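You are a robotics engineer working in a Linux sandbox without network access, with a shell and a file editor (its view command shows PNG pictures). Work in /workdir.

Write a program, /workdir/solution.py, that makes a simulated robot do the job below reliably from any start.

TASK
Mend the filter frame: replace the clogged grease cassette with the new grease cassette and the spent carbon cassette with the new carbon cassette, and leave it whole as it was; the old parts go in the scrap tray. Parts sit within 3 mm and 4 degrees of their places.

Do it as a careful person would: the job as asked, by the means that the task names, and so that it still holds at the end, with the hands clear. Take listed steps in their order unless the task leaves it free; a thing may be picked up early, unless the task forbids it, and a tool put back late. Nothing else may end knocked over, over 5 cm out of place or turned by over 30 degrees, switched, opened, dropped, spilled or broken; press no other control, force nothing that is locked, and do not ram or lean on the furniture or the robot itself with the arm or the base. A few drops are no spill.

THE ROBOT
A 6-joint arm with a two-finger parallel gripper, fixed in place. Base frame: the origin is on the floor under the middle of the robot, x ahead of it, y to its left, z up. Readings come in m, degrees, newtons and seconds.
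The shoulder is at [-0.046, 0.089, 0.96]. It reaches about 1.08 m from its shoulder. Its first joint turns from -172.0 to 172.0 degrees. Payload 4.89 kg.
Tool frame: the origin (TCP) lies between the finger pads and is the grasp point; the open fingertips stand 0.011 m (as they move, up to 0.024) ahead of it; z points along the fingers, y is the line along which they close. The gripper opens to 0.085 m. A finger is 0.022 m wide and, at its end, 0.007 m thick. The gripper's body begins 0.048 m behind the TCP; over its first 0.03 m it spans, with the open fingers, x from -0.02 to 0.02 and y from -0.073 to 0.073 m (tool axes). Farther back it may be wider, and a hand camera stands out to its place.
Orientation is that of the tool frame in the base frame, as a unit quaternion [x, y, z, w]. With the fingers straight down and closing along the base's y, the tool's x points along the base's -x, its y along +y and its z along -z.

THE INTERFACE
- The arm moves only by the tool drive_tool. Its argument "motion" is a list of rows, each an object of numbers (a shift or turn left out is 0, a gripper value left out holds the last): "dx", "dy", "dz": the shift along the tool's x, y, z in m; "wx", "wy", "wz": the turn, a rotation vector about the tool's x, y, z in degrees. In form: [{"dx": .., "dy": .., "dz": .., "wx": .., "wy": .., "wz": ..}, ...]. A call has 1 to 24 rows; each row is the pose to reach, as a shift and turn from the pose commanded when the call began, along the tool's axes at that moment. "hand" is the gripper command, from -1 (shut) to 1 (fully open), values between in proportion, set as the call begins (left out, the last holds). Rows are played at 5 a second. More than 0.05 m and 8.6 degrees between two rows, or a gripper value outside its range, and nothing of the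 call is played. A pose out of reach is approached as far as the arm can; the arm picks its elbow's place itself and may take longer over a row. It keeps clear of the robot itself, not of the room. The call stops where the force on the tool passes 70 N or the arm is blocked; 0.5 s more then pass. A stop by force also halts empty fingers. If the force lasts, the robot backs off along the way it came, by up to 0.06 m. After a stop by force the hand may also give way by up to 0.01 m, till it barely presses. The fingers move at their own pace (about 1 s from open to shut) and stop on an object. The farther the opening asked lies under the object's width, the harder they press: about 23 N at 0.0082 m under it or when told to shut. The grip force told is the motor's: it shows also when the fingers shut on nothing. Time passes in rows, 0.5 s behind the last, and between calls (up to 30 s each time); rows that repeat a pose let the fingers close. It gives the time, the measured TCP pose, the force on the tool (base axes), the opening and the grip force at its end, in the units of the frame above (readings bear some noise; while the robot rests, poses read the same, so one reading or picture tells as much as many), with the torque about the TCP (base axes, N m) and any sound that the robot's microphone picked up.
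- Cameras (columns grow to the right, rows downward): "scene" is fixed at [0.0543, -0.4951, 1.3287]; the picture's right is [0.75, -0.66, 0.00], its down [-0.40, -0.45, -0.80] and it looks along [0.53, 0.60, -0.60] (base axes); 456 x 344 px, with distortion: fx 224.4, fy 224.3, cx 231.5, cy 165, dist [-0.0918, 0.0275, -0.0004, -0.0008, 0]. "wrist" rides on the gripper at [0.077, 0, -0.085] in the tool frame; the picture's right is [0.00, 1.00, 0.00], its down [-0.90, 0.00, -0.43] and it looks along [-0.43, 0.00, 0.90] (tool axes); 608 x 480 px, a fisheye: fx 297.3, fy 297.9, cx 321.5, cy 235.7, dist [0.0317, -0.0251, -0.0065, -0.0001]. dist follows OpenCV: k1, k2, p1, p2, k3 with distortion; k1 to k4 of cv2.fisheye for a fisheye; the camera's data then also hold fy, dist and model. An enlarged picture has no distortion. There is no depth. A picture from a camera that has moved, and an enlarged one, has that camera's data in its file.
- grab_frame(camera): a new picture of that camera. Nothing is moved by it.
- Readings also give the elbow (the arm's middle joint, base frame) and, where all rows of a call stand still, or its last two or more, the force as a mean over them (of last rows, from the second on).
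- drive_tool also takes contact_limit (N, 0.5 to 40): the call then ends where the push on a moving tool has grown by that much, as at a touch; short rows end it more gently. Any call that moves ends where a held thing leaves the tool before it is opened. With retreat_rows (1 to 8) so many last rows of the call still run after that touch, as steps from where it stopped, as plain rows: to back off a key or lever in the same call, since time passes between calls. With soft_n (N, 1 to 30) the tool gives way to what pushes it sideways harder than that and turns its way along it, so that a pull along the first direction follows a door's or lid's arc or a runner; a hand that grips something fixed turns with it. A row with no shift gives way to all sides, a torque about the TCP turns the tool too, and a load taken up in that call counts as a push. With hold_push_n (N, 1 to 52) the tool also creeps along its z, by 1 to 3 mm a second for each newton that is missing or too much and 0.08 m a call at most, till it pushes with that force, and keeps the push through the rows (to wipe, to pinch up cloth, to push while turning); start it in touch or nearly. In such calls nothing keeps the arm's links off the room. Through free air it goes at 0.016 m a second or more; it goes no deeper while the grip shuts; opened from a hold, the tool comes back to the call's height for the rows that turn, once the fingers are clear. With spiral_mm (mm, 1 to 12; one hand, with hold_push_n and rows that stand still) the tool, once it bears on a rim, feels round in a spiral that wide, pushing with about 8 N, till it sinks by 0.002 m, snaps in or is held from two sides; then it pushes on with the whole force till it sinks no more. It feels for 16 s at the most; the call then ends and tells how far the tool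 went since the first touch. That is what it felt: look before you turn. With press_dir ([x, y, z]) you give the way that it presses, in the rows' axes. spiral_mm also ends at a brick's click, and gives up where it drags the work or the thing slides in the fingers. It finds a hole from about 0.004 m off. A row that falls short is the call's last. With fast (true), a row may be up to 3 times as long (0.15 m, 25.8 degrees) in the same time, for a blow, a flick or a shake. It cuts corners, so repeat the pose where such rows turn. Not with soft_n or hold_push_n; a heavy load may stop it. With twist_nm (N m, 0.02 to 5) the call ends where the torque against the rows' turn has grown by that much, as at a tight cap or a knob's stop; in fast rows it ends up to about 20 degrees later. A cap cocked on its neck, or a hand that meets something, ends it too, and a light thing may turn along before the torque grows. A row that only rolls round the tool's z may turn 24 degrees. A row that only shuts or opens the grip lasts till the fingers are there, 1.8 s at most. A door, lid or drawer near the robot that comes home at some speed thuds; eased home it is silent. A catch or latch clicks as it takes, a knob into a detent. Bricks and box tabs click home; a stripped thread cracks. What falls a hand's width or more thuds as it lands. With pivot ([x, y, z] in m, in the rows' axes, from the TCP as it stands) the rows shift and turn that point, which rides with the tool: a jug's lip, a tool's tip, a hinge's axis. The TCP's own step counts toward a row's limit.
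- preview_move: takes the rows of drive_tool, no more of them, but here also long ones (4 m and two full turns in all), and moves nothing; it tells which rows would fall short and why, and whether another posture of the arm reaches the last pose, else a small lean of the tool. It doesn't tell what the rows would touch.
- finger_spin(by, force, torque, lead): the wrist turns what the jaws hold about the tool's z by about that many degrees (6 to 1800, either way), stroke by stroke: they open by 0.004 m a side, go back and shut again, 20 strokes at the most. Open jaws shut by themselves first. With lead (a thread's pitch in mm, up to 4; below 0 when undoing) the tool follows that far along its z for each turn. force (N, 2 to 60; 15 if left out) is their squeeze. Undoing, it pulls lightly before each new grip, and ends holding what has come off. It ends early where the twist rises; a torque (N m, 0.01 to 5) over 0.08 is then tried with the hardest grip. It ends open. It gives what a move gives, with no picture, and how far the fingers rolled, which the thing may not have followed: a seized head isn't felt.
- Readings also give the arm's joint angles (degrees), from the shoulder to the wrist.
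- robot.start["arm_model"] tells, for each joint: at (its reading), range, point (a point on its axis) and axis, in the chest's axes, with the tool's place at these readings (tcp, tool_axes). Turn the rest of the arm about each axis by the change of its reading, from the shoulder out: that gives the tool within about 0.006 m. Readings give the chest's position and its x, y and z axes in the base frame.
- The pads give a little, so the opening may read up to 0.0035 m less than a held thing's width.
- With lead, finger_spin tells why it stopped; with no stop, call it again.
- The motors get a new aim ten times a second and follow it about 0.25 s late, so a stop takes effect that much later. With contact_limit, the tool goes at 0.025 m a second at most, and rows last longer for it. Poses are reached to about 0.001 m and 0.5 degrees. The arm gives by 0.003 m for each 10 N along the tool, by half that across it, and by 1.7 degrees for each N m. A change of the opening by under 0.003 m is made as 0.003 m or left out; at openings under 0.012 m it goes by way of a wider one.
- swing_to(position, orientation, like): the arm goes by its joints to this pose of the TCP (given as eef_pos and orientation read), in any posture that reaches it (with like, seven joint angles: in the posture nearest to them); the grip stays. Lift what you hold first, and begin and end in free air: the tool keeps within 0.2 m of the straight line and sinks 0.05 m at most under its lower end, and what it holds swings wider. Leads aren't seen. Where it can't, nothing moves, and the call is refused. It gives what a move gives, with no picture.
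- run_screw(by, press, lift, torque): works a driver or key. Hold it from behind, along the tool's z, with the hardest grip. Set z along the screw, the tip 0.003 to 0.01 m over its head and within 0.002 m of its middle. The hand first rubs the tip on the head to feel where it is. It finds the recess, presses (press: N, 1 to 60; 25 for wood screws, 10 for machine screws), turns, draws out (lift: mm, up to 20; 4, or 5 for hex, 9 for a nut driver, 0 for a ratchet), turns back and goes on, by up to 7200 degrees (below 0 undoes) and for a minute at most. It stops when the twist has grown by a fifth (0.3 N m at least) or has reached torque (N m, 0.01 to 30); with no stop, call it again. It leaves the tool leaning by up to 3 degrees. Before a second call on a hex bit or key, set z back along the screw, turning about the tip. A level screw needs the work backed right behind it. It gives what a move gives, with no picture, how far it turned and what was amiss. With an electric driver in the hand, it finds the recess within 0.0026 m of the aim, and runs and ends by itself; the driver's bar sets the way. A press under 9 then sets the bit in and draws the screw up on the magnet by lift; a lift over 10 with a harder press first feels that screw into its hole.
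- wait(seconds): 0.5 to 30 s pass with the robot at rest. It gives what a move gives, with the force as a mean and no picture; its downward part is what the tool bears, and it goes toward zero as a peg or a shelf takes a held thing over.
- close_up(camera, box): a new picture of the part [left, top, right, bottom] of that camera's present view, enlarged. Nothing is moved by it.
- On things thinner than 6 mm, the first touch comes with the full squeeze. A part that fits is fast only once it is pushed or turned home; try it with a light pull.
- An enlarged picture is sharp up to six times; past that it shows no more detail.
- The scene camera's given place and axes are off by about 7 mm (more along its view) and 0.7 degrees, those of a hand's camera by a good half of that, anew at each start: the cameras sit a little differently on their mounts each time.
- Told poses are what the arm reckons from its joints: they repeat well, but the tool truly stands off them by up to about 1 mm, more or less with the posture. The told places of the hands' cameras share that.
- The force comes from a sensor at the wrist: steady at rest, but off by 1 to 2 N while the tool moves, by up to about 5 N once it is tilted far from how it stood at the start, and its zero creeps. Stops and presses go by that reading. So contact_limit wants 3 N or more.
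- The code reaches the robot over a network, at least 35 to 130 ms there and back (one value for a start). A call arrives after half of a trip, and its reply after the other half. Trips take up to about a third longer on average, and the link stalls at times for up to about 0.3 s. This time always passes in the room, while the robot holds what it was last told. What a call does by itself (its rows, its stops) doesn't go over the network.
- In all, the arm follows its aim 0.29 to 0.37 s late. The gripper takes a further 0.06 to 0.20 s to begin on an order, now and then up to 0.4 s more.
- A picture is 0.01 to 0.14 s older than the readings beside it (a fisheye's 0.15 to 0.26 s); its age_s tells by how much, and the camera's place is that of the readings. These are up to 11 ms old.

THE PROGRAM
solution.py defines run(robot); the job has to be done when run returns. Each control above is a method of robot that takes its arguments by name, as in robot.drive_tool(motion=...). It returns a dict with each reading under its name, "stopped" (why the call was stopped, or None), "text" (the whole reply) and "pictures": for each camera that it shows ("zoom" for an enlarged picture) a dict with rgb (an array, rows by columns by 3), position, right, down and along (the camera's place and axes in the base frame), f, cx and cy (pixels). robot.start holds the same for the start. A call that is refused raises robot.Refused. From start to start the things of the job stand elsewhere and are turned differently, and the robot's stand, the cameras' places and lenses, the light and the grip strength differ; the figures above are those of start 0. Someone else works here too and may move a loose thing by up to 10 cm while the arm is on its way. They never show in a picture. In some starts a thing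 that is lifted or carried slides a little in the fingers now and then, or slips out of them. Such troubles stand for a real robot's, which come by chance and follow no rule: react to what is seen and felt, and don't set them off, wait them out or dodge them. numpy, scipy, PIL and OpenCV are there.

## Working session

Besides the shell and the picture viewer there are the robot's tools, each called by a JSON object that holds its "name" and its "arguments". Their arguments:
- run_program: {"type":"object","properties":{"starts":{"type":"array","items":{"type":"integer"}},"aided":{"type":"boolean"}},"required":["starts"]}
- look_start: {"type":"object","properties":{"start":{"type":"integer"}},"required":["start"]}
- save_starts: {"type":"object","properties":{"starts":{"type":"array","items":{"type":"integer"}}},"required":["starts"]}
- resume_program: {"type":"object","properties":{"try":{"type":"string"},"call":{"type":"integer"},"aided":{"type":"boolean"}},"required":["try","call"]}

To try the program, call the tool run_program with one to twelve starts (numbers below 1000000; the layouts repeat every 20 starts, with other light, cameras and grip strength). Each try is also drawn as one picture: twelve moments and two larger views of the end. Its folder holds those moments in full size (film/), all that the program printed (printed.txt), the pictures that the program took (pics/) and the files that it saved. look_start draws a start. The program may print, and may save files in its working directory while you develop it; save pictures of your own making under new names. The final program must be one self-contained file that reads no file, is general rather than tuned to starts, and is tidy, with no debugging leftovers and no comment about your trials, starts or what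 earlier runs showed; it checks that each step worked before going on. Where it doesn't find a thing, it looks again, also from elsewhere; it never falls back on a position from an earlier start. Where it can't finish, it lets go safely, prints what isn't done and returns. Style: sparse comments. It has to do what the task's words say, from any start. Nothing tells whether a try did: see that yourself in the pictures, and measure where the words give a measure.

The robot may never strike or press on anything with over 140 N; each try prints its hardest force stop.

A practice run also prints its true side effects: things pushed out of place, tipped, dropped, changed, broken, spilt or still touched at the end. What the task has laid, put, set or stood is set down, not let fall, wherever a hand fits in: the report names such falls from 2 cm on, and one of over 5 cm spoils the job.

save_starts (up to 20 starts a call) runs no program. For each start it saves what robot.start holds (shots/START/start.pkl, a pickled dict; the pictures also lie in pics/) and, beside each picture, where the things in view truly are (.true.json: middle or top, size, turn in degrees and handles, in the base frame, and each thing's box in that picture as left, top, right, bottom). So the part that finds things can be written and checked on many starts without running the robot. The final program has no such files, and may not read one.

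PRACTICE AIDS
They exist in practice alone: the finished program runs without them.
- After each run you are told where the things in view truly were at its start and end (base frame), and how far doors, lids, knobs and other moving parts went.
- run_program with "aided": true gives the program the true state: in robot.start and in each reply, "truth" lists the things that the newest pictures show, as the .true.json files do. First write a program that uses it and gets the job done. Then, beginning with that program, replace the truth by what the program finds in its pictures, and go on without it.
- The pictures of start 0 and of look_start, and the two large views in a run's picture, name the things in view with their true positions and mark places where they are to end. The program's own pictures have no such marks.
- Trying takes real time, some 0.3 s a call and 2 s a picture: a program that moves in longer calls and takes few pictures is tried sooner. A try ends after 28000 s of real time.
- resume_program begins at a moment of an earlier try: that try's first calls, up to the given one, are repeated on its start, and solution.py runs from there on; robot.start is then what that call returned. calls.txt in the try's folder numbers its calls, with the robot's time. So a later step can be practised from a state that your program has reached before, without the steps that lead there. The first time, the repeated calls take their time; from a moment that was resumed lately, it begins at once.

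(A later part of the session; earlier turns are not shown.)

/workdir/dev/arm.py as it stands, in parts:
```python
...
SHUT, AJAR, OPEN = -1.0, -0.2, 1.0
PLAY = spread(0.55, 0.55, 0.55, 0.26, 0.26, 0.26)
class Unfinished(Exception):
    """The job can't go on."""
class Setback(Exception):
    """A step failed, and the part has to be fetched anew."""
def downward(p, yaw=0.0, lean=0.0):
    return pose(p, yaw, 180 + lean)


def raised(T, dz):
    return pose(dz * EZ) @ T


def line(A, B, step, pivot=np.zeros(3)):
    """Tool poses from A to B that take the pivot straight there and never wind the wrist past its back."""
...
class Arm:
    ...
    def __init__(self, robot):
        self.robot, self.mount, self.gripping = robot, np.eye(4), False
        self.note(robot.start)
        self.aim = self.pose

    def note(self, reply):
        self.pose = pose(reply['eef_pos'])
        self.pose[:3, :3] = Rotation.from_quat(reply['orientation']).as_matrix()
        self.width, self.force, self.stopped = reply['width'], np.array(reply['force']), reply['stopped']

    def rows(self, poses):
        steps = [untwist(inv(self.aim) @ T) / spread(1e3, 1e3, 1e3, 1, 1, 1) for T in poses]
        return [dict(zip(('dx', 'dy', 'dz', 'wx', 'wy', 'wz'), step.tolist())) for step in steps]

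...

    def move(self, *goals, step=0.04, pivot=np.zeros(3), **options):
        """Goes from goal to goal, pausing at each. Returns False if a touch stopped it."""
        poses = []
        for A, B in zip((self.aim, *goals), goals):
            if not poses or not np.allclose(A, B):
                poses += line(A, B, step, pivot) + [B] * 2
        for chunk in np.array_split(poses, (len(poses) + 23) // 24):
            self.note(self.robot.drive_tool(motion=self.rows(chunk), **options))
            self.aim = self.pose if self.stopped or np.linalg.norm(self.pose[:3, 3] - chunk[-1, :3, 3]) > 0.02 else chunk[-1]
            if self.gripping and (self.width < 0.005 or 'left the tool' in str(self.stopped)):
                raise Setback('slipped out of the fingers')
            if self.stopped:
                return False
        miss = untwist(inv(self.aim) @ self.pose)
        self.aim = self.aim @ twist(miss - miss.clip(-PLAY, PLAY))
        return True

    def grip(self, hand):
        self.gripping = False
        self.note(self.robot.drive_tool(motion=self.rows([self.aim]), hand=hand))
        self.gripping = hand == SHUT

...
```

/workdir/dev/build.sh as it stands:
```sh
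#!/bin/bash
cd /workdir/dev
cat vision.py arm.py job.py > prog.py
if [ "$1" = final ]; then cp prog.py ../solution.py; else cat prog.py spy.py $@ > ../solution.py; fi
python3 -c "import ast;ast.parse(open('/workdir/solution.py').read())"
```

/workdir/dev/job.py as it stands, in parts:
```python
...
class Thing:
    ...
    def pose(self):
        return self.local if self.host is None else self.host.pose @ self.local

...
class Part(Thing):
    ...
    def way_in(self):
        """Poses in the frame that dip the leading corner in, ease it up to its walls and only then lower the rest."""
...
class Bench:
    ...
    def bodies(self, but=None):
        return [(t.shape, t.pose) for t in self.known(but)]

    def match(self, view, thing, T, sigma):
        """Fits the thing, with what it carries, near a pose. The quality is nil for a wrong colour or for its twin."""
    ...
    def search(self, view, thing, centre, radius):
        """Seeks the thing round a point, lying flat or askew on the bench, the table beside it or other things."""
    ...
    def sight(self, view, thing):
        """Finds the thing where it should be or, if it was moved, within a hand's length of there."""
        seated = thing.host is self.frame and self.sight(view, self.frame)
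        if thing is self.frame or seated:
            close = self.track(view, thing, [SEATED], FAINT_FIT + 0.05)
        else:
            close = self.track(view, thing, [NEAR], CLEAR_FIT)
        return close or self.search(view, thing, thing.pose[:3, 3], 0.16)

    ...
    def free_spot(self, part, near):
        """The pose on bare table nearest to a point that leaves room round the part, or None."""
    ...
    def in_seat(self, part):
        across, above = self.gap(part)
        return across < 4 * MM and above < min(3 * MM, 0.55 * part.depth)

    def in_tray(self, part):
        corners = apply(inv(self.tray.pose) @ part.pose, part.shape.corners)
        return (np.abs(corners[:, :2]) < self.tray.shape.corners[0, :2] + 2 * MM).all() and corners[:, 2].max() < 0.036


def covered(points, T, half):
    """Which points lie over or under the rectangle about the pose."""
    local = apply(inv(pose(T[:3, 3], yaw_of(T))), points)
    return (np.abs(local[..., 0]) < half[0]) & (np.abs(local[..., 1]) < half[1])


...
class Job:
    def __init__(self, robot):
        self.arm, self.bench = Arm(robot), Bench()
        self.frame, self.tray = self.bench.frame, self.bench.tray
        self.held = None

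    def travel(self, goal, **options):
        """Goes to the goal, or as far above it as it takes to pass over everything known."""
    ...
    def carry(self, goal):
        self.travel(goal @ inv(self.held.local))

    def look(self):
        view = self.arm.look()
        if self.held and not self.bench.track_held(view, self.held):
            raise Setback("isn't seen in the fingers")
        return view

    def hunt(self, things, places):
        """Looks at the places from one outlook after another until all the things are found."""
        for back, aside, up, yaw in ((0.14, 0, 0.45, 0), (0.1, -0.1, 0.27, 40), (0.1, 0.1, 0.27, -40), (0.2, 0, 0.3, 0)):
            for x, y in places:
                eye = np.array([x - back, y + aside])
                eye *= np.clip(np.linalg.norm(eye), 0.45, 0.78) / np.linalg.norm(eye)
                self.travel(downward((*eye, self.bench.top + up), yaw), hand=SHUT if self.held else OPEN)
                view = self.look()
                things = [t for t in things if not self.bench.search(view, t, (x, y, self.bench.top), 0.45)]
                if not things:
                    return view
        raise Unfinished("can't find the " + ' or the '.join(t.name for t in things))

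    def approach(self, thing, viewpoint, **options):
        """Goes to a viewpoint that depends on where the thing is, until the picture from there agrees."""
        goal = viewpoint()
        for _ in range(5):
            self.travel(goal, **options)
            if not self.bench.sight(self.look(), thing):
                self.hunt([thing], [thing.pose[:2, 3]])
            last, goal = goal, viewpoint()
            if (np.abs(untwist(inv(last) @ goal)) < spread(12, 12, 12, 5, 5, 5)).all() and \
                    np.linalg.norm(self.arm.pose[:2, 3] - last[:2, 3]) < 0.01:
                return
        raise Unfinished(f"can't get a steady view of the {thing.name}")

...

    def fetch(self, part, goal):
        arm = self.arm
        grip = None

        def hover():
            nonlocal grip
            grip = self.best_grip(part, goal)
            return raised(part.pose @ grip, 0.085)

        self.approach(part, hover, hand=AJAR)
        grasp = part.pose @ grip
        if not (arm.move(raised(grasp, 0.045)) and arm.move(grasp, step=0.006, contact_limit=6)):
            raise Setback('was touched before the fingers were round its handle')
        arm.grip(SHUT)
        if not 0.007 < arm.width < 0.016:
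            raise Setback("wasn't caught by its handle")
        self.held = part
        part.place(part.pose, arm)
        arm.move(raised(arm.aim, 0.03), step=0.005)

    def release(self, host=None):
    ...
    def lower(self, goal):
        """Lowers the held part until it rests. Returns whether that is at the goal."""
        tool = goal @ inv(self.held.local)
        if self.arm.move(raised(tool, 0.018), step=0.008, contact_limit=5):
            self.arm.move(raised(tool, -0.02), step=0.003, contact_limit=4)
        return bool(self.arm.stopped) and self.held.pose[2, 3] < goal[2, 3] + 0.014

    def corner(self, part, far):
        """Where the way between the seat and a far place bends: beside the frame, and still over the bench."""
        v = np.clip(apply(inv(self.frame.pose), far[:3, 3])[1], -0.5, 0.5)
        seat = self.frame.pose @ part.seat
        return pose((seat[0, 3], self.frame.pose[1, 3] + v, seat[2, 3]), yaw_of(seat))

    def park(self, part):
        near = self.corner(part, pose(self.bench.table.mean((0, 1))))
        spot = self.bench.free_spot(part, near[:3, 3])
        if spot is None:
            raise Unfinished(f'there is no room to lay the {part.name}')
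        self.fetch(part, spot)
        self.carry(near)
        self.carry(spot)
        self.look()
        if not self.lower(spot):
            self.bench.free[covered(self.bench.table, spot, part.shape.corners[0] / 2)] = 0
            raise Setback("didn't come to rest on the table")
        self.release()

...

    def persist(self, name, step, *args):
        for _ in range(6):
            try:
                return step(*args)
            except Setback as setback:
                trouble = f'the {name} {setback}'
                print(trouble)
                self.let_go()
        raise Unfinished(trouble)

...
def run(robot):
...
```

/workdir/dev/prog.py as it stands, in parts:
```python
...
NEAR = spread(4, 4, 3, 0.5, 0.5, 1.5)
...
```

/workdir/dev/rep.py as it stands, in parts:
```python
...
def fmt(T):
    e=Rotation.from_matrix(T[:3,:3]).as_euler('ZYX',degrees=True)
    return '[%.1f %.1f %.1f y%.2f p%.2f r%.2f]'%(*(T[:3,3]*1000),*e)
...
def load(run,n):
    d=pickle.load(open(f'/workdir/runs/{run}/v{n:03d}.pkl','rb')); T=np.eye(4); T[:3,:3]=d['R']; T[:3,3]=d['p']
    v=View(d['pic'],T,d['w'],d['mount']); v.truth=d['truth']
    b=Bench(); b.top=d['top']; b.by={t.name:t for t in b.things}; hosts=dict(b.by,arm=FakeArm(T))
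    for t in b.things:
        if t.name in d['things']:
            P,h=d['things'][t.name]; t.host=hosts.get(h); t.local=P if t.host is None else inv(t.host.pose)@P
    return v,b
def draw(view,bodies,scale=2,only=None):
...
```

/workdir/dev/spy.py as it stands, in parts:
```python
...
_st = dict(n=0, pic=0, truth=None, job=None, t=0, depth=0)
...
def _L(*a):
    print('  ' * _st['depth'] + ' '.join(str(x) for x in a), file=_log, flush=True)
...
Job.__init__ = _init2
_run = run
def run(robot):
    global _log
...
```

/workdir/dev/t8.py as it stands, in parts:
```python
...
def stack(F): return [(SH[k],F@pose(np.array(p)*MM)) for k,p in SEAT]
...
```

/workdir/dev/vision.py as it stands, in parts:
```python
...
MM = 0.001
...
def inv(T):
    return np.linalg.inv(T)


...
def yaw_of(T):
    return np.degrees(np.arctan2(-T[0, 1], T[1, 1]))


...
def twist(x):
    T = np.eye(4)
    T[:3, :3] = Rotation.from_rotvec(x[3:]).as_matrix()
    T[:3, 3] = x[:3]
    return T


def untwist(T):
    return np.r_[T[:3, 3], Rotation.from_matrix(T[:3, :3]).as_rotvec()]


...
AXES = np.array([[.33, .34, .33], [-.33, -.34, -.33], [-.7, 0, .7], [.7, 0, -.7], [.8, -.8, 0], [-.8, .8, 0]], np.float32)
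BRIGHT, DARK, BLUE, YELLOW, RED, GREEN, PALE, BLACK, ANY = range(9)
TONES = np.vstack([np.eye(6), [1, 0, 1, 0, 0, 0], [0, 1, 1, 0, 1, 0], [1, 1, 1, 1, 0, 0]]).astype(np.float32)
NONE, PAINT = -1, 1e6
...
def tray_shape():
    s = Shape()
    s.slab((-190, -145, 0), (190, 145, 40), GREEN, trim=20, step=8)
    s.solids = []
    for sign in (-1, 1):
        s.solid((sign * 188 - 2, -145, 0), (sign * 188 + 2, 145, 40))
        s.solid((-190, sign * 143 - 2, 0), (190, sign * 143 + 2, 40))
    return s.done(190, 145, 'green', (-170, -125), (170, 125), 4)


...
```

```bash
cd /workdir/dev; cp job.py job_v1.py; cp arm.py arm_v1.py; python3 - <<'EOF'
import re
def sub(f, a, b):
    s=open(f).read(); assert s.count(a)==1,(f,a,s.count(a)); open(f,'w').write(s.replace(a,b))
sub('vision.py', "BRIGHT, DARK, BLUE, YELLOW, RED, GREEN, PALE, BLACK, ANY = range(9)", "BRIGHT, DARK, BLUE, YELLOW, RED, GREEN, PALE, BLACK, MOSS, ANY = range(10)")
sub('vision.py', "[0, 1, 1, 0, 1, 0], [1, 1, 1, 1, 0, 0]])", "[0, 1, 1, 0, 1, 0], [0, 1, 0, 0, 0, 1], [1, 1, 1, 1, 0, 0]])")
sub('vision.py', "(190, 145, 40), GREEN,", "(190, 145, 40), MOSS,")

sub('arm.py', """        self.robot, self.mount, self.gripping = robot, np.eye(4), False
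""", """        self.robot, self.mount, self.gripping, self.heard = robot, np.eye(4), False, ''
""")
sub('arm.py', """reply['stopped']

""", """reply['stopped']
        self.heard += str(reply.get('heard', ''))

""")
sub('arm.py', """    def move(self, *goals, step=0.04, pivot=np.zeros(3), **options):
        \"\"\"Goes from goal to goal, pausing at each. Returns False if a touch stopped it.\"\"\"
        poses = []
        for A, B in zip((self.aim, *goals), goals):
            if not poses or not np.allclose(A, B):
                poses += line(A, B, step, pivot) + [B] * 2
        for chunk""", """    def move(self, *goals, step=0.04, pivot=np.zeros(3), **options):
        \"\"\"Goes from goal to goal, pausing at each. Returns False if a touch stopped it.\"\"\"
        poses = []
        for A, B in zip((self.aim, *goals), goals):
            if not poses or not np.allclose(A, B):
                poses += line(A, B, step, pivot) + [B] * 2
        for chunk""")
sub('arm.py', """        miss = untwist(inv(self.aim) @ self.pose)
        self.aim = self.aim @ twist(miss - miss.clip(-PLAY, PLAY))
        return True
""", """        if np.linalg.norm(self.force) < 5:
            miss = untwist(inv(self.aim) @ self.pose)
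            self.aim = self.aim @ twist(miss - miss.clip(-PLAY, PLAY))
        return True
""")
sub('arm.py', """        self.gripping = False
        self.note(self.robot.drive""", """        self.gripping, self.heard = False, ''
        self.note(self.robot.drive""")
EOF
./build.sh; grep -n "picture\|tray" ../runs/011_start17/log.txt | tail -22 | cut -c1-200
```

```text
136:  #62 picture v013 [423.4 -392.6 831.6 y-180.00 p0.00 r-179.66]
147:    #70 picture v014 [616.9 311.8 883.6 y180.00 p-0.34 r-179.89]
158:  #79 picture v015 [471.2 -524.4 890.9 y180.00 p-0.34 r180.00]
170:    #88 picture v016 [615.1 247.3 892.3 y180.00 p-0.11 r180.00]
180:  #96 picture v017 [585.7 533.9 851.8 y180.00 p-0.11 r180.00]
184:  track scrap tray False [691.0 541.8 752.0 y-0.08 p0.00 r-0.01] TRUE [0.692, 0.544] y0.0 tilt 0 z0.752 0.0s
185:  > search scrap tray
189:  search scrap tray False [691.0 541.8 752.0 y-0.08 p0.00 r-0.01] TRUE [0.692, 0.544] y0.0 tilt 0 z0.752 3.1s
192:    #98 picture v018 [549.5 541.3 1202.2 y180.00 p-0.11 r-179.89]
195:    > search scrap tray
198:    search scrap tray False [691.0 541.8 752.0 y-0.08 p0.00 r-0.01]  7.3s
200:    #100 picture v019 [590.7 441.8 1022.2 y-139.87 p-0.04 r-179.89]
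203:    > search scrap tray
204:    search scrap tray False [691.0 541.8 752.0 y-0.08 p0.00 r-0.01] TRUE [0.692, 0.544] y0.0 tilt 0 z0.752 7.1s
206:    #102 picture v020 [528.1 573.6 1022.2 y140.23 p0.21 r179.56]
209:    > search scrap tray
210:    search scrap tray False [691.0 541.8 752.0 y-0.08 p0.00 r-0.01] TRUE [0.692, 0.544] y0.0 tilt 0 z0.752 7.2s
212:    #104 picture v021 [490.8 542.3 1052.4 y-179.77 p0.11 r-179.77]
215:    > search scrap tray
216:    search scrap tray False [691.0 541.8 752.0 y-0.08 p0.00 r-0.01] TRUE [0.692, 0.544] y0.0 tilt 0 z0.752 6.9s
217:    !! Unfinished can't find the scrap tray
218:  !! Unfinished can't find the scrap tray
```

```bash
cd /workdir/dev; cat > /tmp/a.py <<'EOF'
from rep import *
ims=[]
for n in (1,2,17,18,19,20,21):
    v,b=load('011_start17',n)
    if b.tray.local is None: 
        print(n, b.search(v,b.tray,(0.7,0.25,0.75),0.45), fmt(b.tray.pose)); continue
    T,q=b.match(v,b.tray,b.tray.pose,NEAR)
    print(n,q,fmt(T))
    if n in (17,19): ims.append(draw(v,b.bodies(),1.3,b.tray.shape))
cv2.imwrite('/tmp/o.png',np.hstack(ims))
EOF
PYTHONPATH=. python3 /tmp/a.py
```

```text
Traceback (most recent call last):
  File "/tmp/a.py", line 1, in <module>
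    from rep import *
  File "/workdir/dev/rep.py", line 3, in <module>
    from prog import *
  File "/workdir/dev/prog.py", line 2, in <module>
    import cv2
ModuleNotFoundError: No module named 'cv2'
```

View /tmp/o.png

```text
The path /tmp/o.png does not exist. Please provide a valid path.
```

```bash
cd /workdir/dev; echo $PYTHONPATH; cat > run.sh <<'EOF'
#!/bin/bash
cd /workdir/dev; PYTHONPATH=/workdir/dev:$PYTHONPATH python3 "$@"
EOF
chmod +x run.sh; ./run.sh /tmp/a.py
```

```text
1 True [683.7 548.3 753.0 y-0.01 p-0.07 r0.16]
2 0.0 [692.8 550.5 740.7 y-0.03 p-0.07 r0.03]
17 0.5999114782240703 [681.2 541.2 752.0 y-0.04 p-0.04 r-0.03]
18 0.0 [695.9 541.8 752.1 y-0.04 p0.02 r-0.01]
19 0.0 [691.0 541.8 752.0 y-0.08 p0.00 r-0.01]
20 0.0 [691.0 541.8 752.0 y-0.08 p0.00 r-0.01]
21 0.0 [691.0 541.8 752.0 y-0.08 p0.00 r-0.01]
```

View /tmp/o.png

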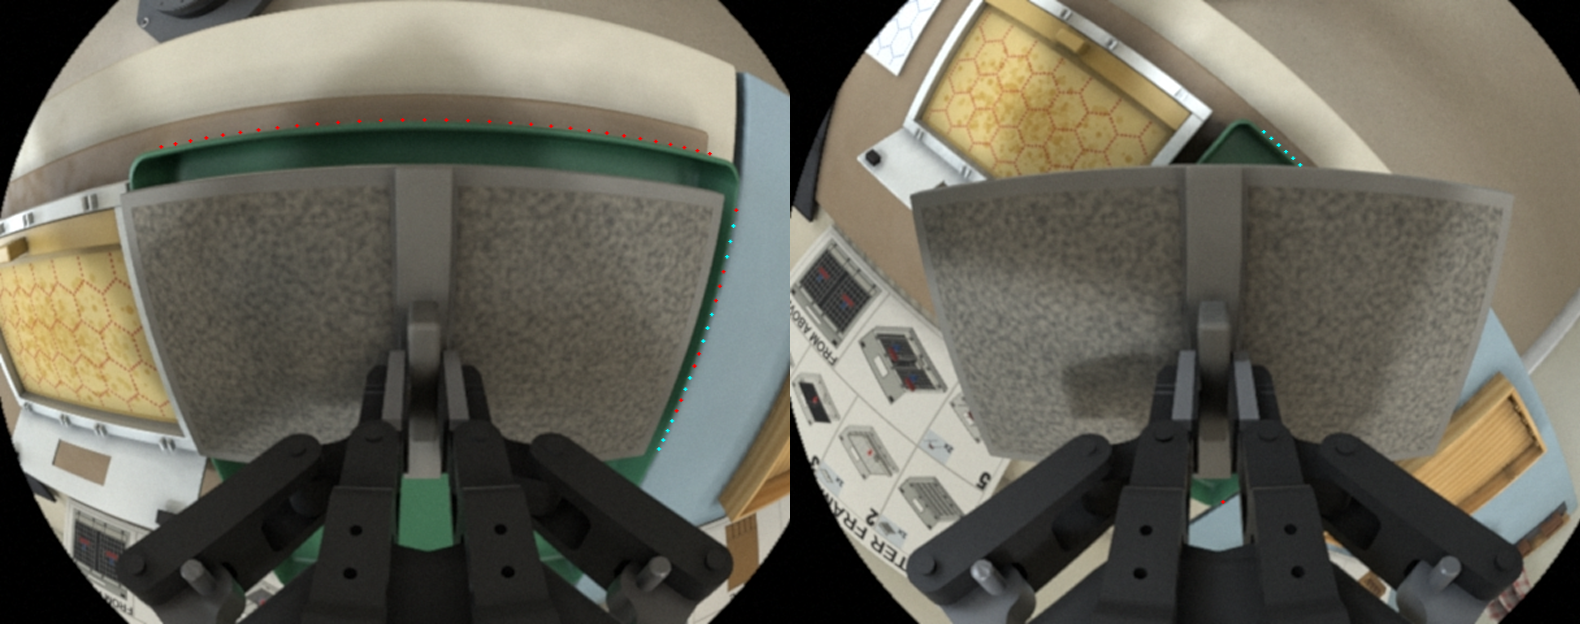

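```bash
cd /workdir/dev; python3 - <<'EOF'
def sub(f, a, b):
    s=open(f).read(); assert s.count(a)==1,(f,a,s.count(a)); open(f,'w').write(s.replace(a,b))
sub('vision.py', "BRIGHT, DARK, BLUE, YELLOW, RED, GREEN, PALE, BLACK, MOSS, ANY = range(10)", "BRIGHT, DARK, BLUE, YELLOW, RED, GREEN, PALE, BLACK, ANY = range(9)")
sub('vision.py', "[0, 1, 1, 0, 1, 0], [0, 1, 0, 0, 0, 1], [1, 1, 1, 1, 0, 0]])", "[0, 1, 1, 0, 1, 0], [1, 1, 1, 1, 0, 0]])")
sub('vision.py', "(190, 145, 40), MOSS,", "(190, 145, 40), GREEN,")

s=open('arm.py').read()
i=s.index("    def move("); j=s.index("    def grip(")
s=s[:i]+'''    def play(self, poses, **options):
        """Plays the poses as rows. Returns False if a touch stopped them."""
        for chunk in np.array_split(poses, (len(poses) + 23) // 24):
            self.note(self.robot.drive_tool(motion=self.rows(chunk), **options))
            self.aim = self.pose if self.stopped or np.linalg.norm(self.pose[:3, 3] - chunk[-1, :3, 3]) > 0.02 else chunk[-1]
            if self.gripping and (self.width < 0.005 or 'left the tool' in str(self.stopped)):
                raise Setback('slipped out of the fingers')
            if self.stopped:
                return False
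        if np.linalg.norm(self.force) < 5:
            miss = untwist(inv(self.aim) @ self.pose)
            self.aim = self.aim @ twist(miss - miss.clip(-PLAY, PLAY))
        return True

    def move(self, *goals, step=0.04, pivot=np.zeros(3), **options):
        """Goes from goal to goal, pausing at each."""
        poses = []
        for A, B in zip((self.aim, *goals), goals):
            if not poses or not np.allclose(A, B):
                poses += line(A, B, step, pivot) + [B] * 2
        return self.play(poses, **options)

'''+s[j:]
open('arm.py','w').write(s)

sub('job.py', """        seated = thing.host is self.frame and self.sight(view, self.frame)
        if thing is self.frame or seated:
""", """        seated = thing.host is self.frame and self.sight(view, self.frame)
        if seated and thing.local is thing.seat:
            return True
        if thing is self.frame or seated:
""")
sub('job.py', """        self.held = None

    def travel(""", """        self.held = self.origin = None

    def travel(""")
sub('job.py', """    def hunt(self, things, places):
        \"\"\"Looks at the places from one outlook after another until all the things are found.\"\"\"
        for back, aside, up, yaw in ((0.14, 0, 0.45, 0), (0.1, -0.1, 0.27, 40), (0.1, 0.1, 0.27, -40), (0.2, 0, 0.3, 0)):
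            for x, y in places:
                eye = np.array([x - back, y + aside])
                eye *= np.clip(np.linalg.norm(eye), 0.45, 0.78) / np.linalg.norm(eye)
                self.travel(downward((*eye, self.bench.top + up), yaw), hand=SHUT if self.held else OPEN)
                view = self.look()
                things = [t for t in things if not self.bench.search(view, t, (x, y, self.bench.top), 0.45)]
""", """    def outlook(self, place, back=0.14, aside=0.0, up=0.3, yaw=0.0):
        eye = np.array([place[0] - back, place[1] + aside])
        eye *= np.clip(np.linalg.norm(eye), 0.45, 0.78) / np.linalg.norm(eye)
        return downward((*eye, self.bench.top + up), yaw)

    def hunt(self, things, places):
        \"\"\"Looks at the places from one outlook after another until all the things are found.\"\"\"
        for stand in ((0.14, 0, 0.45, 0), (0.1, -0.1, 0.27, 40), (0.1, 0.1, 0.27, -40), (0.2, 0, 0.3, 0)):
            for place in places:
                self.travel(self.outlook(place, *stand), hand=OPEN)
                view = self.look()
                things = [t for t in things if not self.bench.search(view, t, (*place, self.bench.top), 0.45)]
""")
sub('job.py', """            if not self.bench.sight(self.look(), thing):
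                self.hunt([thing], [thing.pose[:2, 3]])
""", """            if not self.bench.sight(self.look(), thing):
                if self.held:
                    raise Setback(f'hides the {thing.name}')
                self.hunt([thing], [thing.pose[:2, 3]])
""")
sub('job.py', """        self.held = part
        part.place(part.pose, arm)
        arm.move(raised(arm.aim, 0.03), step=0.005)
""", """        clipped = part.host is self.frame and part in self.bench.retainers and 'pop' not in arm.heard
        self.held, self.origin, unloaded = part, part.pose, arm.force[2]
        part.place(part.pose, arm)
        if clipped:
            self.unclip(grasp, unloaded)
        arm.move(raised(grasp, 0.04 if clipped else 0.03), step=0.005)
        if arm.force[2] < unloaded - 7:
            raise Setback('takes something else along')

    def unclip(self, grasp, unloaded):
        \"\"\"Tugs a retainer free; a slow pull would lift the light frame with it.\"\"\"
        arm = self.arm
        for stroke in (16, 22, 30, 38):
            arm.play([raised(grasp, -4 * MM)] * 4 + [raised(grasp, stroke * MM)] * 3)
            if arm.force[2] > unloaded - 5:
                return
            arm.move(raised(grasp, -2 * MM), step=0.003)
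            arm.grip(AJAR)
            arm.move(grasp)
            arm.grip(SHUT)
        raise Setback("won't come out of its clips")
""")
s=open('job.py').read()
i=s.index("    def park("); j=s.index("    def persist(")
s=s[:i]+'''    def set_down(self, goal):
        """Carries the held part to the goal and lowers it. Returns whether it rests there."""
        self.carry(goal)
        self.look()
        return self.lower(goal)

    def park(self, part):
        near = self.corner(part, pose(self.bench.table.mean((0, 1))))
        spot = self.bench.free_spot(part, near[:3, 3])
        if spot is None:
            raise Unfinished(f'there is no room to lay the {part.name}')
        self.fetch(part, spot)
        self.carry(near)
        if not self.set_down(spot):
            self.bench.free[covered(self.bench.table, spot, part.shape.corners[0] / 2)] = 0
            raise Setback("didn't come to rest on the table")
        self.release()

    def scrap(self, part, x):
        tray = self.tray
        self.approach(tray, lambda: self.outlook(tray.pose[:2, 3]), hand=OPEN)
        slot = tray.pose @ pose((x * MM, 8 * MM * np.sign(self.frame.pose[1, 3] - tray.pose[1, 3]), 4 * MM))
        self.fetch(part, slot)
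        if not self.set_down(slot):
            raise Setback("didn't come to rest on the tray's floor")
        self.release(tray)
        self.approach(part, lambda: self.arm.aim)
        if not self.bench.in_tray(part):
            raise Setback("doesn't lie in the tray")

    def mount(self, part):
        arm, frame, way = self.arm, self.frame, part.way_in()
        clips = part in self.bench.retainers

        def tool(T):
            return frame.pose @ T @ inv(part.local)

        self.approach(frame, lambda: self.outlook(frame.pose[:2, 3], 0.06, up=0.17), hand=AJAR)
        self.fetch(part, frame.pose @ part.seat)
        self.carry(self.corner(part, part.pose))
        for push in (24, 28, 32, 36):
            self.approach(frame, lambda: tool(way[0]))
            if arm.move(tool(way[0]), step=0.006, contact_limit=5):
                self.bench.sight(self.look(), frame)
                arm.heard = ''
                if arm.move(*map(tool, way), step=0.002, contact_limit=8):
                    limit = push if clips else 8
                    arm.move(tool(raised(part.seat, -(3 + 0.4 * limit) * MM)), step=0.002, contact_limit=limit)
                self.bench.sight(self.look(), frame)
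                if 'snap' in arm.heard if clips else self.bench.in_seat(part):
                    break
            arm.move(raised(arm.aim, 0.025), step=0.005)
        else:
            raise Setback("won't go into its seat")
        self.release(frame)
        self.approach(part, lambda: self.arm.aim)
        if not self.bench.in_seat(part):
            raise Setback("doesn't sit in its seat")

    def let_go(self):
        """Puts whatever is still in the fingers back where it lay, and lifts the open hand clear."""
        arm, part = self.arm, self.held
        if part and arm.width > 0.005:
            with suppress(Setback):
                if np.linalg.norm(part.pose[:2, 3] - self.origin[:2, 3]) > 0.01:
                    self.carry(self.origin)
                arm.move(raised(arm.aim, self.origin[2, 3] - 0.03 - part.pose[2, 3]), step=0.004, contact_limit=4)
        if part and arm.width > 0.005:
            self.release(self.frame if self.bench.in_seat(part) else None)
        elif part:
            part.place(pose((*part.pose[:2, 3], self.bench.top), yaw_of(part.pose)))
        self.held = None
        arm.grip(AJAR)
        arm.move(raised(arm.aim, max(0.0, self.bench.top + 0.15 - arm.aim[2, 3])), step=0.015)

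'''+s[j:]
open('job.py','w').write(s)
sub('vision.py','import cv2\n','from contextlib import suppress\n\nimport cv2\n')
EOF
./build.sh
```

```text
(no output)
```

{"name": "run_program", "arguments": {"starts": [17], "aided": true}}

```text
start 17: the program ran to its end; ended at 217 s after 144 calls; force stops 0; side effects: none; picture: runs/018_start17/film.png
truly, at the start (base frame, m): filter frame middle [0.624, 0.247, 0.792], turned -90.0 degrees; new grease cassette middle [0.587, -0.066, 0.771], turned -90.0 degrees; new carbon cassette middle [0.823, -0.121, 0.767], turned 8.0 degrees; backing grid middle [0.618, 0.312, 0.779], turned -90.0 degrees; backing grid middle [0.618, 0.182, 0.779], turned -90.0 degrees; wire retainer middle [0.608, 0.312, 0.795], turned -90.0 degrees; wire retainer middle [0.608, 0.182, 0.795], turned -90.0 degrees; clogged grease cassette middle [0.608, 0.247, 0.775], turned -90.0 degrees; spent carbon cassette middle [0.618, 0.247, 0.776], turned -90.0 degrees; scrap top [0.692, 0.544, 0.756], turned -90.0 degrees; brown work board middle [0.692, 0.239, 0.746], turned -90.0 degrees
truly, at the end (base frame, m): filter frame middle [0.625, 0.297, 0.792], turned -92.0 degrees; new grease cassette middle [0.587, -0.066, 0.771], turned -90.0 degrees; new carbon cassette middle [0.823, -0.121, 0.767], turned 8.0 degrees; backing grid middle [0.622, 0.36, 0.779], turned -92.0 degrees; backing grid middle [0.618, 0.231, 0.779], turned -92.0 degrees; wire retainer middle [0.612, 0.362, 0.795], turned -92.0 degrees; wire retainer middle [0.607, -0.365, 0.761], turned -90.0 degrees; clogged grease cassette middle [0.61, 0.297, 0.775], turned -92.0 degrees; spent carbon cassette middle [0.62, 0.296, 0.776], turned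 -92.0 degrees; scrap top [0.693, 0.573, 0.756], turned -92.0 degrees; brown work board middle [0.692, 0.239, 0.746], turned -90.0 degrees; scrap tray middle [0.693, 0.573, 0.772], turned -92.0 degrees; leaflet middle [1.013, 0.216, 0.873], turned -91.0 degrees
the left retainer takes something else along
the left retainer takes something else along
the left retainer takes something else along
the left retainer takes something else along
the left retainer takes something else along
the left retainer takes something else along
Stopped: the left retainer takes something else along. Not done: take off the left retainer, take off the right grid, take off the left grid, scrap the spent carbon cassette, scrap the clogged grease cassette, fit the new grease cassette, fit the new carbon cassette, fit the left grid, fit the right grid, fit the left retainer, fit the right retainer
```

```bash
cd /workdir/runs/018_start17; grep -n "" log.txt | sed -n 78,175p | cut -c1-230
```

```text
78:> park right retainer
79:  > fetch right retainer
80:    #18 drive 23 {'hand': -0.2} t 65.5 [0.6077, 0.1811, 0.9035] F [0.2, -0.1, -0.2] T [-0.01, 0.04, 0.02] w 0.034 0.1  
81:    #19 picture v008 [607.7 181.1 903.5 y89.84 p-0.08 r179.92]
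82:    fit white q 0.77 d [-0.2 -0.4 -0.1 -0.1  0.  -0.1] [606.7 245.8 751.8 y-0.10 p0.00 r-0.09]
83:    track filter frame True [606.7 245.8 751.8 y-0.10 p0.00 r-0.09] TRUE [0.624, 0.247] y0.0 tilt 0 z0.752 0.1s
84:    #22 drive 4  t 67.2 [0.6063, 0.1813, 0.8629] F [0.1, 0.1, 0.4] T [-0.02, 0.01, 0.03] w 0.034 0.0  
85:    #23 drive 10 {'contact_limit': 6} t 70.1 [0.6066, 0.1813, 0.818] F [0.1, 0.0, 0.1] T [-0.02, 0.03, 0.02] w 0.034 0.2  
86:    #24 drive 1 {'hand': -1.0} t 71.5 [0.6065, 0.1813, 0.8182] F [-0.3, -0.1, 0.7] T [-0.01, -0.04, 0.01] w 0.0115 25.7 pop 
87:    #25 drive 9  t 74.0 [0.6067, 0.1806, 0.8477] F [0.1, -0.3, -0.3] T [0.05, 0.0, 0.01] w 0.0115 25.9  
88:  #26 drive 16  t 77.9 [0.6071, -0.2533, 0.8548] F [0.8, 0.5, -0.1] T [-0.06, 0.15, 0.02] w 0.0115 25.8  
89:  #27 drive 8  t 80.2 [0.6059, -0.3652, 0.8465] F [0.1, 0.0, -0.6] T [0.0, 0.03, -0.01] w 0.0115 25.7  
90:  #28 picture v009 [605.9 -365.2 846.5 y90.00 p-0.08 r179.92]
91:  fit red q 0.52 d [-0.4  0.6 -0.6  1.  -0.  -0. ] [605.6 -365.0 801.1 y0.03 p-0.10 r0.96]
92:  track_held right retainer True [605.6 -365.0 801.1 y0.03 p-0.10 r0.96] TRUE [0.606, -0.364] y0.0 tilt 0 z0.802 0.1s
93:  #29 drive 8 {'contact_limit': 5} t 83.1 [0.6065, -0.3654, 0.8036] F [0.2, -0.4, -0.2] T [0.03, 0.05, 0.03] w 0.0115 26.4  
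94:  #30 drive 15 {'contact_limit': 4} t 85.3 [0.6065, -0.3651, 0.7844] F [0.4, -0.7, 0.2] T [0.08, 0.05, 0.01] w 0.0115 25.2  stopped in row 8: the force on the tool changed by as much as was asked; the commanded pose now lies on
95:  > release
96:    #31 drive 1 {'hand': -0.2} t 86.6 [0.6065, -0.3651, 0.7844] F [0.6, -0.2, 0.0] T [0.02, 0.1, 0.02] w 0.0336 0.0  
97:    #32 drive 11  t 89.5 [0.6065, -0.3651, 0.8694] F [0.3, -0.5, -0.6] T [0.11, 0.06, 0.0] w 0.0336 0.1  
98:> park left retainer
99:  > fetch left retainer
100:    #35 drive 22 {'hand': -0.2} t 94.7 [0.6048, 0.3107, 0.9052] F [0.0, -0.1, -0.1] T [0.02, -0.01, 0.02] w 0.0336 0.0  
101:    #36 picture v010 [604.8 310.7 905.2 y89.92 p0.16 r180.00]
102:    fit white q 0.82 d [-0.1  0.2  0.3 -0.1 -0.  -0.1] [606.6 246.0 752.1 y-0.17 p-0.01 r-0.18]
103:    track filter frame True [606.6 246.0 752.1 y-0.17 p-0.01 r-0.18] TRUE [0.624, 0.247] y0.0 tilt 0 z0.752 0.1s
104:    #39 drive 4  t 96.4 [0.6062, 0.3112, 0.8633] F [0.0, -0.2, 0.8] T [0.05, 0.02, 0.03] w 0.0336 0.1  
105:    #40 drive 10 {'contact_limit': 6} t 99.2 [0.6064, 0.3109, 0.8182] F [0.5, 0.5, -0.1] T [-0.07, 0.07, 0.01] w 0.0336 0.0  
106:    #41 drive 1 {'hand': -1.0} t 100.7 [0.6064, 0.3109, 0.8183] F [0.3, 0.3, 1.0] T [0.0, 0.09, 0.02] w 0.012 25.7 pop 
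107:    #42 drive 9  t 103.2 [0.6067, 0.3114, 0.8479] F [-1.0, 0.6, -9.6] T [0.23, 0.01, -0.07] w 0.012 26.4 snap 
108:    !! Setback takes something else along
109:  !! Setback takes something else along
110:> let_go
111:  #43 drive 17 {'contact_limit': 4} t 104.4 [0.6067, 0.3107, 0.8452] F [0.5, 0.0, -10.3] T [0.07, -0.05, 0.03] w 0.012 25.7  stopped in row 3: the force on the tool changed by as much as was asked; the commanded pose now lies 
112:  GAP left retainer [ 0.5 27. ] [0.3 -0.4 26.9 y-0.08 p-0.00 r-0.16]
113:  > release
114:    #44 drive 1 {'hand': -0.2} t 105.9 [0.6067, 0.3107, 0.8453] F [-0.2, 0.0, -0.3] T [0.0, -0.02, 0.03] w 0.0336 0.1  
115:    #45 drive 11  t 108.8 [0.6062, 0.3106, 0.9302] F [0.3, 0.2, -0.5] T [-0.03, 0.04, -0.02] w 0.0336 0.0  
116:  #46 drive 1 {'hand': -0.2} t 109.6 [0.6062, 0.3106, 0.9301] F [0.4, 0.2, -0.9] T [-0.02, 0.04, -0.01] w 0.0336 0.0  
117:  #47 drive 3  t 110.9 [0.6062, 0.3106, 0.9301] F [0.1, 0.1, -0.4] T [0.0, -0.01, -0.01] w 0.0336 0.0  
118:> park left retainer
119:  > fetch left retainer
120:    #50 drive 6 {'hand': -0.2} t 112.9 [0.6067, 0.3113, 0.93] F [0.1, 0.1, -0.1] T [-0.02, 0.01, -0.01] w 0.0336 0.1  
121:    #51 picture v011 [606.7 311.3 930.0 y89.84 p0.32 r180.00]
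122:    fit red q 0.30 d [-0.6 11.6  2.6 -0.1 -0.  -0.2] [606.5 322.4 802.8 y-0.46 p-0.03 r-0.48]
123:    track left retainer False [607.1 310.8 800.3 y-0.25 p-0.01 r-0.34] TRUE [0.609, 0.32] y0.0 tilt 0 z0.773 0.1s
124:    > search left retainer
125:      cand q 0.53/0.53 [607.6 320.4 785.5 y-0.46 p-0.07 r0.16]
126:      cand q 0.61/0.61 [608.2 320.7 782.7 y-0.31 p-0.90 r5.75]
127:      cand q 0.43/0.43 [607.6 336.5 783.5 y179.32 p-0.13 r-0.21]
128:      cand q 0.47/0.47 [606.8 336.6 784.6 y179.31 p-1.16 r-2.77]
129:    search left retainer True [608.2 320.7 782.7 y-0.31 p-0.90 r5.75] TRUE [0.609, 0.32] y0.0 tilt 0 z0.773 0.7s
130:    #54 drive 6 {'hand': -0.2} t 115.7 [0.6076, 0.3161, 0.9122] F [0.8, 0.5, -0.2] T [-0.08, 0.12, 0.02] w 0.0336 0.0  
131:    #55 picture v012 [607.6 316.1 912.2 y89.81 p-6.00 r179.04]
132:    fit red q 0.60 d [ 0.1 -0.5 -2.6  0.  -0.  -0.1] [608.3 320.5 780.0 y-0.45 p-0.92 r5.79]
133:    track left retainer True [608.3 320.5 780.0 y-0.45 p-0.92 r5.79] TRUE [0.609, 0.32] y0.0 tilt 0 z0.773 0.1s
134:    #58 drive 4  t 117.3 [0.6072, 0.316, 0.8692] F [0.2, 0.3, 0.3] T [-0.07, 0.06, -0.01] w 0.0336 0.0  
135:    #59 drive 10 {'contact_limit': 6} t 120.2 [0.6073, 0.3159, 0.8241] F [0.2, 0.2, -0.1] T [-0.01, 0.05, 0.0] w 0.0336 0.0  
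136:    #60 drive 1 {'hand': -1.0} t 121.7 [0.6078, 0.3159, 0.8243] F [3.0, 0.2, 0.9] T [-0.01, 0.09, -0.01] w 0.012 25.7  
137:    #61 drive 9  t 124.2 [0.6075, 0.3169, 0.8541] F [0.4, -1.1, -10.6] T [0.16, 0.14, -0.05] w 0.012 25.5  
138:    !! Setback takes something else along
139:  !! Setback takes something else along
140:> let_go
141:  #62 drive 17 {'contact_limit': 4} t 125.3 [0.6073, 0.3173, 0.8526] F [0.8, 0.9, -9.0] T [0.09, 0.16, -0.01] w 0.012 25.7  stopped in row 3: the force on the tool changed by as much as was asked; the commanded pose now lies o
142:  GAP left retainer [11.3 40.1] [0.7 10.7 35.0 y-0.27 p-0.58 r5.97]
143:  > release
144:    #63 drive 1 {'hand': -0.2} t 126.6 [0.6074, 0.3167, 0.8529] F [0.5, 0.5, -0.6] T [-0.05, 0.05, -0.02] w 0.034 0.1  
145:    #64 drive 11  t 129.4 [0.6068, 0.316, 0.9379] F [0.5, 0.2, -0.6] T [-0.04, 0.08, -0.01] w 0.034 0.1  
146:  #65 drive 1 {'hand': -0.2} t 130.3 [0.6068, 0.316, 0.9378] F [0.5, 0.1, -0.6] T [-0.02, 0.07, -0.01] w 0.034 0.0  
147:  #66 drive 3  t 131.6 [0.6068, 0.316, 0.9378] F [0.6, 0.2, -0.6] T [-0.03, 0.09, -0.01] w 0.034 0.2  
148:> park left retainer
149:  > fetch left retainer
150:    #69 drive 6 {'hand': -0.2} t 133.6 [0.6065, 0.3177, 0.9376] F [0.2, 0.1, -0.7] T [0.0, 0.02, 0.02] w 0.034 0.0  
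151:    #70 picture v013 [606.5 317.7 937.6 y89.80 p-5.92 r179.12]
152:    fit red q 0.25 d [ 1.6 10.2  2.3 -0.1 -0.  -0.2] [609.2 331.8 811.7 y-0.65 p-0.60 r5.65]
153:    track left retainer False [607.6 321.9 808.3 y-0.44 p-0.59 r5.79] TRUE [0.609, 0.33] y-1.0 tilt 0 z0.773 0.1s
154:    > search left retainer
155:      cand q 0.44/0.44 [608.0 329.8 783.8 y-0.36 p0.03 r0.12]
156:      cand q 0.50/0.50 [608.3 345.3 784.4 y-0.65 p-0.09 r2.38]
157:      cand q 0.49/0.49 [608.2 345.5 785.0 y179.11 p-0.04 r-0.14]
158:      cand q 0.50/0.50 [608.1 345.5 785.5 y179.23 p-0.15 r-3.10]
159:      cand q 0.50/0.50 [608.8 329.9 775.9 y-0.84 p-0.27 r9.29]
160:    search left retainer True [608.3 345.3 784.4 y-0.65 p-0.09 r2.38] TRUE [0.609, 0.33] y-1.0 tilt 0 z0.773 0.7s
161:    #73 drive 6 {'hand': -0.2} t 136.3 [0.6076, 0.3432, 0.9143] F [0.3, -0.2, 0.3] T [-0.01, 0.05, 0.02] w 0.034 0.1  
162:    #74 picture v014 [607.6 343.2 914.3 y89.20 p-2.35 r179.29]
163:    fit red q 0.47 d [ 0.1  2.2 -1.2 -0.   0.  -0.1] [608.4 347.6 783.3 y-0.75 p-0.05 r2.35]
164:    track left retainer True [608.4 347.6 783.3 y-0.75 p-0.05 r2.35] TRUE [0.609, 0.33] y-1.0 tilt 0 z0.773 0.1s
165:    #77 drive 4  t 138.0 [0.6083, 0.3454, 0.8734] F [0.2, 0.3, 0.4] T [-0.05, 0.05, 0.0] w 0.034 0.0  
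166:    #78 drive 10 {'contact_limit': 6} t 140.9 [0.6084, 0.3455, 0.8274] F [0.2, 0.1, 0.3] T [-0.01, 0.03, 0.0] w 0.034 0.0  
167:    #79 drive 1 {'hand': -1.0} t 142.4 [0.6087, 0.3455, 0.8275] F [1.2, 0.1, 0.6] T [0.01, -0.08, 0.01] w 0.012 25.5  
168:    #80 drive 9  t 144.8 [0.6083, 0.3451, 0.8574] F [0.4, -1.4, -9.6] T [0.1, 0.06, -0.02] w 0.012 25.9  
169:    !! Setback takes something else along
170:  !! Setback takes something else along
171:> let_go
172:  #81 drive 17 {'contact_limit': 4} t 146.0 [0.6079, 0.3451, 0.8549] F [0.7, -0.8, -9.0] T [0.09, -0.01, 0.03] w 0.012 25.8  stopped in row 3: the force on the tool changed by as much as was asked; the commanded pose now lies 
173:  GAP left retainer [37.2 39.5] [0.6 36.2 37.4 y-0.58 p0.05 r2.77]
174:  > release
175:    #82 drive 1 {'hand': -0.2} t 147.3 [0.6081, 0.3454, 0.8557] F [0.4, 0.5, 0.0] T [-0.06, 0.04, 0.0] w 0.034 0.1  
```

```bash
cd /workdir/dev; python3 - <<'EOF'
def sub(f, a, b):
    s=open(f).read(); assert s.count(a)==1,(f,a,s.count(a)); open(f,'w').write(s.replace(a,b))
sub('job.py', "    def fetch(self, part, goal):", "    def fetch(self, part, goal, clipped=False):")
sub('job.py', """        clipped = part.host is self.frame and part in self.bench.retainers and 'pop' not in arm.heard
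        self.held, self.origin, unloaded = part, part.pose, arm.force[2]
        part.place(part.pose, arm)
        if clipped:
            self.unclip(grasp, unloaded)
        arm.move(raised(grasp, 0.04 if clipped else 0.03), step=0.005)
        if arm.force[2] < unloaded - 7:
            raise Setback('takes something else along')

    def unclip(self, grasp, unloaded):
        \"\"\"Tugs a retainer free; a slow pull would lift the light frame with it.\"\"\"
        arm = self.arm
        for stroke in (16, 22, 30, 38):
            arm.play([raised(grasp, -4 * MM)] * 4 + [raised(grasp, stroke * MM)] * 3)
            if arm.force[2] > unloaded - 5:
                return
            arm.move(raised(grasp, -2 * MM), step=0.003)
            arm.grip(AJAR)
            arm.move(grasp)
            arm.grip(SHUT)
        raise Setback("won't come out of its clips")
""", """        self.held, self.origin = part, copy(part)
        part.place(part.pose, arm)
        for stroke in (16, 18, 22, 26):
            if clipped:  # a slow pull would lift the light frame along; a short tug leaves it behind
                arm.play([raised(grasp, -4 * MM)] * 4 + [raised(grasp, stroke * MM)] * 3)
            else:
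                arm.move(raised(grasp, stroke * MM), step=0.004)
            if arm.force[2] > unloaded - 6:
                return arm.move(raised(grasp, 0.035), step=0.008)
            arm.move(grasp, step=0.003)
        raise Setback("won't come free")
""")
sub('job.py', """        arm.grip(SHUT)
        if not 0.007""", """        unloaded = arm.force[2]
        arm.grip(SHUT)
        if not 0.007""")
sub('job.py', "        self.fetch(part, spot)\n", "        self.fetch(part, spot, part in self.bench.retainers)\n")
sub('job.py', """                if np.linalg.norm(part.pose[:2, 3] - self.origin[:2, 3]) > 0.01:
                    self.carry(self.origin)
                arm.move(raised(arm.aim, self.origin[2, 3] - 0.03 - part.pose[2, 3]), step=0.004, contact_limit=4)
        if part and arm.width > 0.005:
            self.release(self.frame if self.bench.in_seat(part) else None)
""", """                if not self.back_at_origin():
                    self.carry(self.origin.pose)
                arm.move(raised(arm.aim, self.origin.pose[2, 3] - 0.03 - part.pose[2, 3]), step=0.004, contact_limit=4)
        if part and arm.width > 0.005:
            back = self.back_at_origin()
            self.release()
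            if back:
                part.host, part.local = self.origin.host, self.origin.local
""")
sub('job.py', """    def let_go(self):""", """    def back_at_origin(self):
        return np.linalg.norm(self.held.pose[:3, 3] - self.origin.pose[:3, 3]) < 5 * MM

    def let_go(self):""")
sub('vision.py','from contextlib import suppress\n','from contextlib import suppress\nfrom copy import copy\n')
sub('spy.py', "_run = run\n", '''_persist = Job.persist
def _persist2(s, *a):
    b = s.bench
    _st['step'] = _st.get('step', -1) + 1
    _L('STEP', _st['step'], 'call', _st['n'])
    _pickle.dump(dict(call=_st['n'], step=_st['step'], pic=_st['pic'], aim=s.arm.aim, mount=s.arm.mount, top=b.top, table=None if b.table is None else (b.table[:, 0, 0], b.table[0, :, 1], b.table[0, 0, 2]), free=b.free, clutter=b.clutter,
        things={t.name: (getattr(t.host, 'name', None), 'seat' if t.local is getattr(t, 'seat', 0) else t.local) for t in b.things}), open('state%02d.pkl' % _st['step'], 'wb'))
    return _persist(s, *a)
Job.persist = _persist2
_steps = Job.steps
_RESUME = None
def _steps2(s):
    steps = _steps(s)
    if _RESUME:
        import base64, zlib
        d = _pickle.loads(zlib.decompress(base64.b64decode(_RESUME))); b = s.bench
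        by = {t.name: t for t in b.things}
        for t in b.things:
            h, l = d['things'][t.name]; t.host = by.get(h); t.local = t.seat if isinstance(l, str) else l
        b.top, b.free, b.clutter = d['top'], d['free'], d['clutter']
        if d['table']: b.table = np.stack(np.broadcast_arrays(d['table'][0][:, None], d['table'][1][None], d['table'][2]), -1)
        s.arm.aim = d['aim']; s.arm.mount[:] = d['mount']
        _st.update(n=d['call'], step=d['step'] - 1, pic=d['pic'])
        steps = steps[d['step']:]
    return steps[:_ONLY]
_ONLY = None
Job.steps = _steps2
_run = run
''')
open('resume.py','w').write('''import sys,pickle,base64,zlib,subprocess
raw=open(f'/workdir/runs/{sys.argv[1]}/state{int(sys.argv[2]):02d}.pkl','rb').read()
open('/tmp/res.py','w').write('_RESUME = %r\\n_ONLY = %s\\n' % (base64.b64encode(zlib.compress(raw)).decode(), sys.argv[3] if len(sys.argv)>3 else None))
subprocess.run(['/workdir/dev/build.sh','/tmp/res.py']+sys.argv[4:])
print('call',pickle.loads(raw)['call'])
''')
EOF
./build.sh
```

```text
(no output)
```

{"name": "run_program", "arguments": {"starts": [17], "aided": true}}

```text
start 17: the program ran to its end; ended at 645 s after 368 calls; force stops 0; side effects: none; picture: runs/019_start17/film.png
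truly, at the start (base frame, m): filter frame middle [0.624, 0.247, 0.792], turned -90.0 degrees; new grease cassette middle [0.587, -0.066, 0.771], turned -90.0 degrees; new carbon cassette middle [0.823, -0.121, 0.767], turned 8.0 degrees; backing grid middle [0.618, 0.312, 0.779], turned -90.0 degrees; backing grid middle [0.618, 0.182, 0.779], turned -90.0 degrees; wire retainer middle [0.608, 0.312, 0.795], turned -90.0 degrees; wire retainer middle [0.608, 0.182, 0.795], turned -90.0 degrees; clogged grease cassette middle [0.608, 0.247, 0.775], turned -90.0 degrees; spent carbon cassette middle [0.618, 0.247, 0.776], turned -90.0 degrees; scrap top [0.692, 0.544, 0.756], turned -90.0 degrees; brown work board middle [0.692, 0.239, 0.746], turned -90.0 degrees
truly, at the end (base frame, m): filter frame middle [0.624, 0.247, 0.792], turned -90.0 degrees; new grease cassette middle [0.608, 0.247, 0.775], turned -90.0 degrees; new carbon cassette middle [0.621, -0.008, 0.767], turned 90.0 degrees; backing grid middle [0.472, -0.525, 0.75], turned -90.0 degrees; backing grid middle [0.423, -0.392, 0.75], turned -90.0 degrees; wire retainer middle [0.81, -0.365, 0.761], turned -90.0 degrees; wire retainer middle [0.608, -0.365, 0.761], turned -90.0 degrees; clogged grease cassette middle [0.753, 0.534, 0.775], turned -90.0 degrees; spent carbon cassette middle [0.59, 0.534, 0.771], turned -90.0 degrees; scrap top [0.692, 0.544, 0.756], turned -90.0 degrees; brown work board middle [0.692, 0.239, 0.746], turned -90.0 degrees
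the left grid slipped out of the fingers
the new carbon cassette slipped out of the fingers
the new carbon cassette isn't seen in the fingers
the new carbon cassette isn't seen in the fingers
the new carbon cassette isn't seen in the fingers
the new carbon cassette slipped out of the fingers
the new carbon cassette isn't seen in the fingers
Stopped: the new carbon cassette isn't seen in the fingers. Not done: fit the new carbon cassette, fit the left grid, fit the right grid, fit the left retainer, fit the right retainer
```

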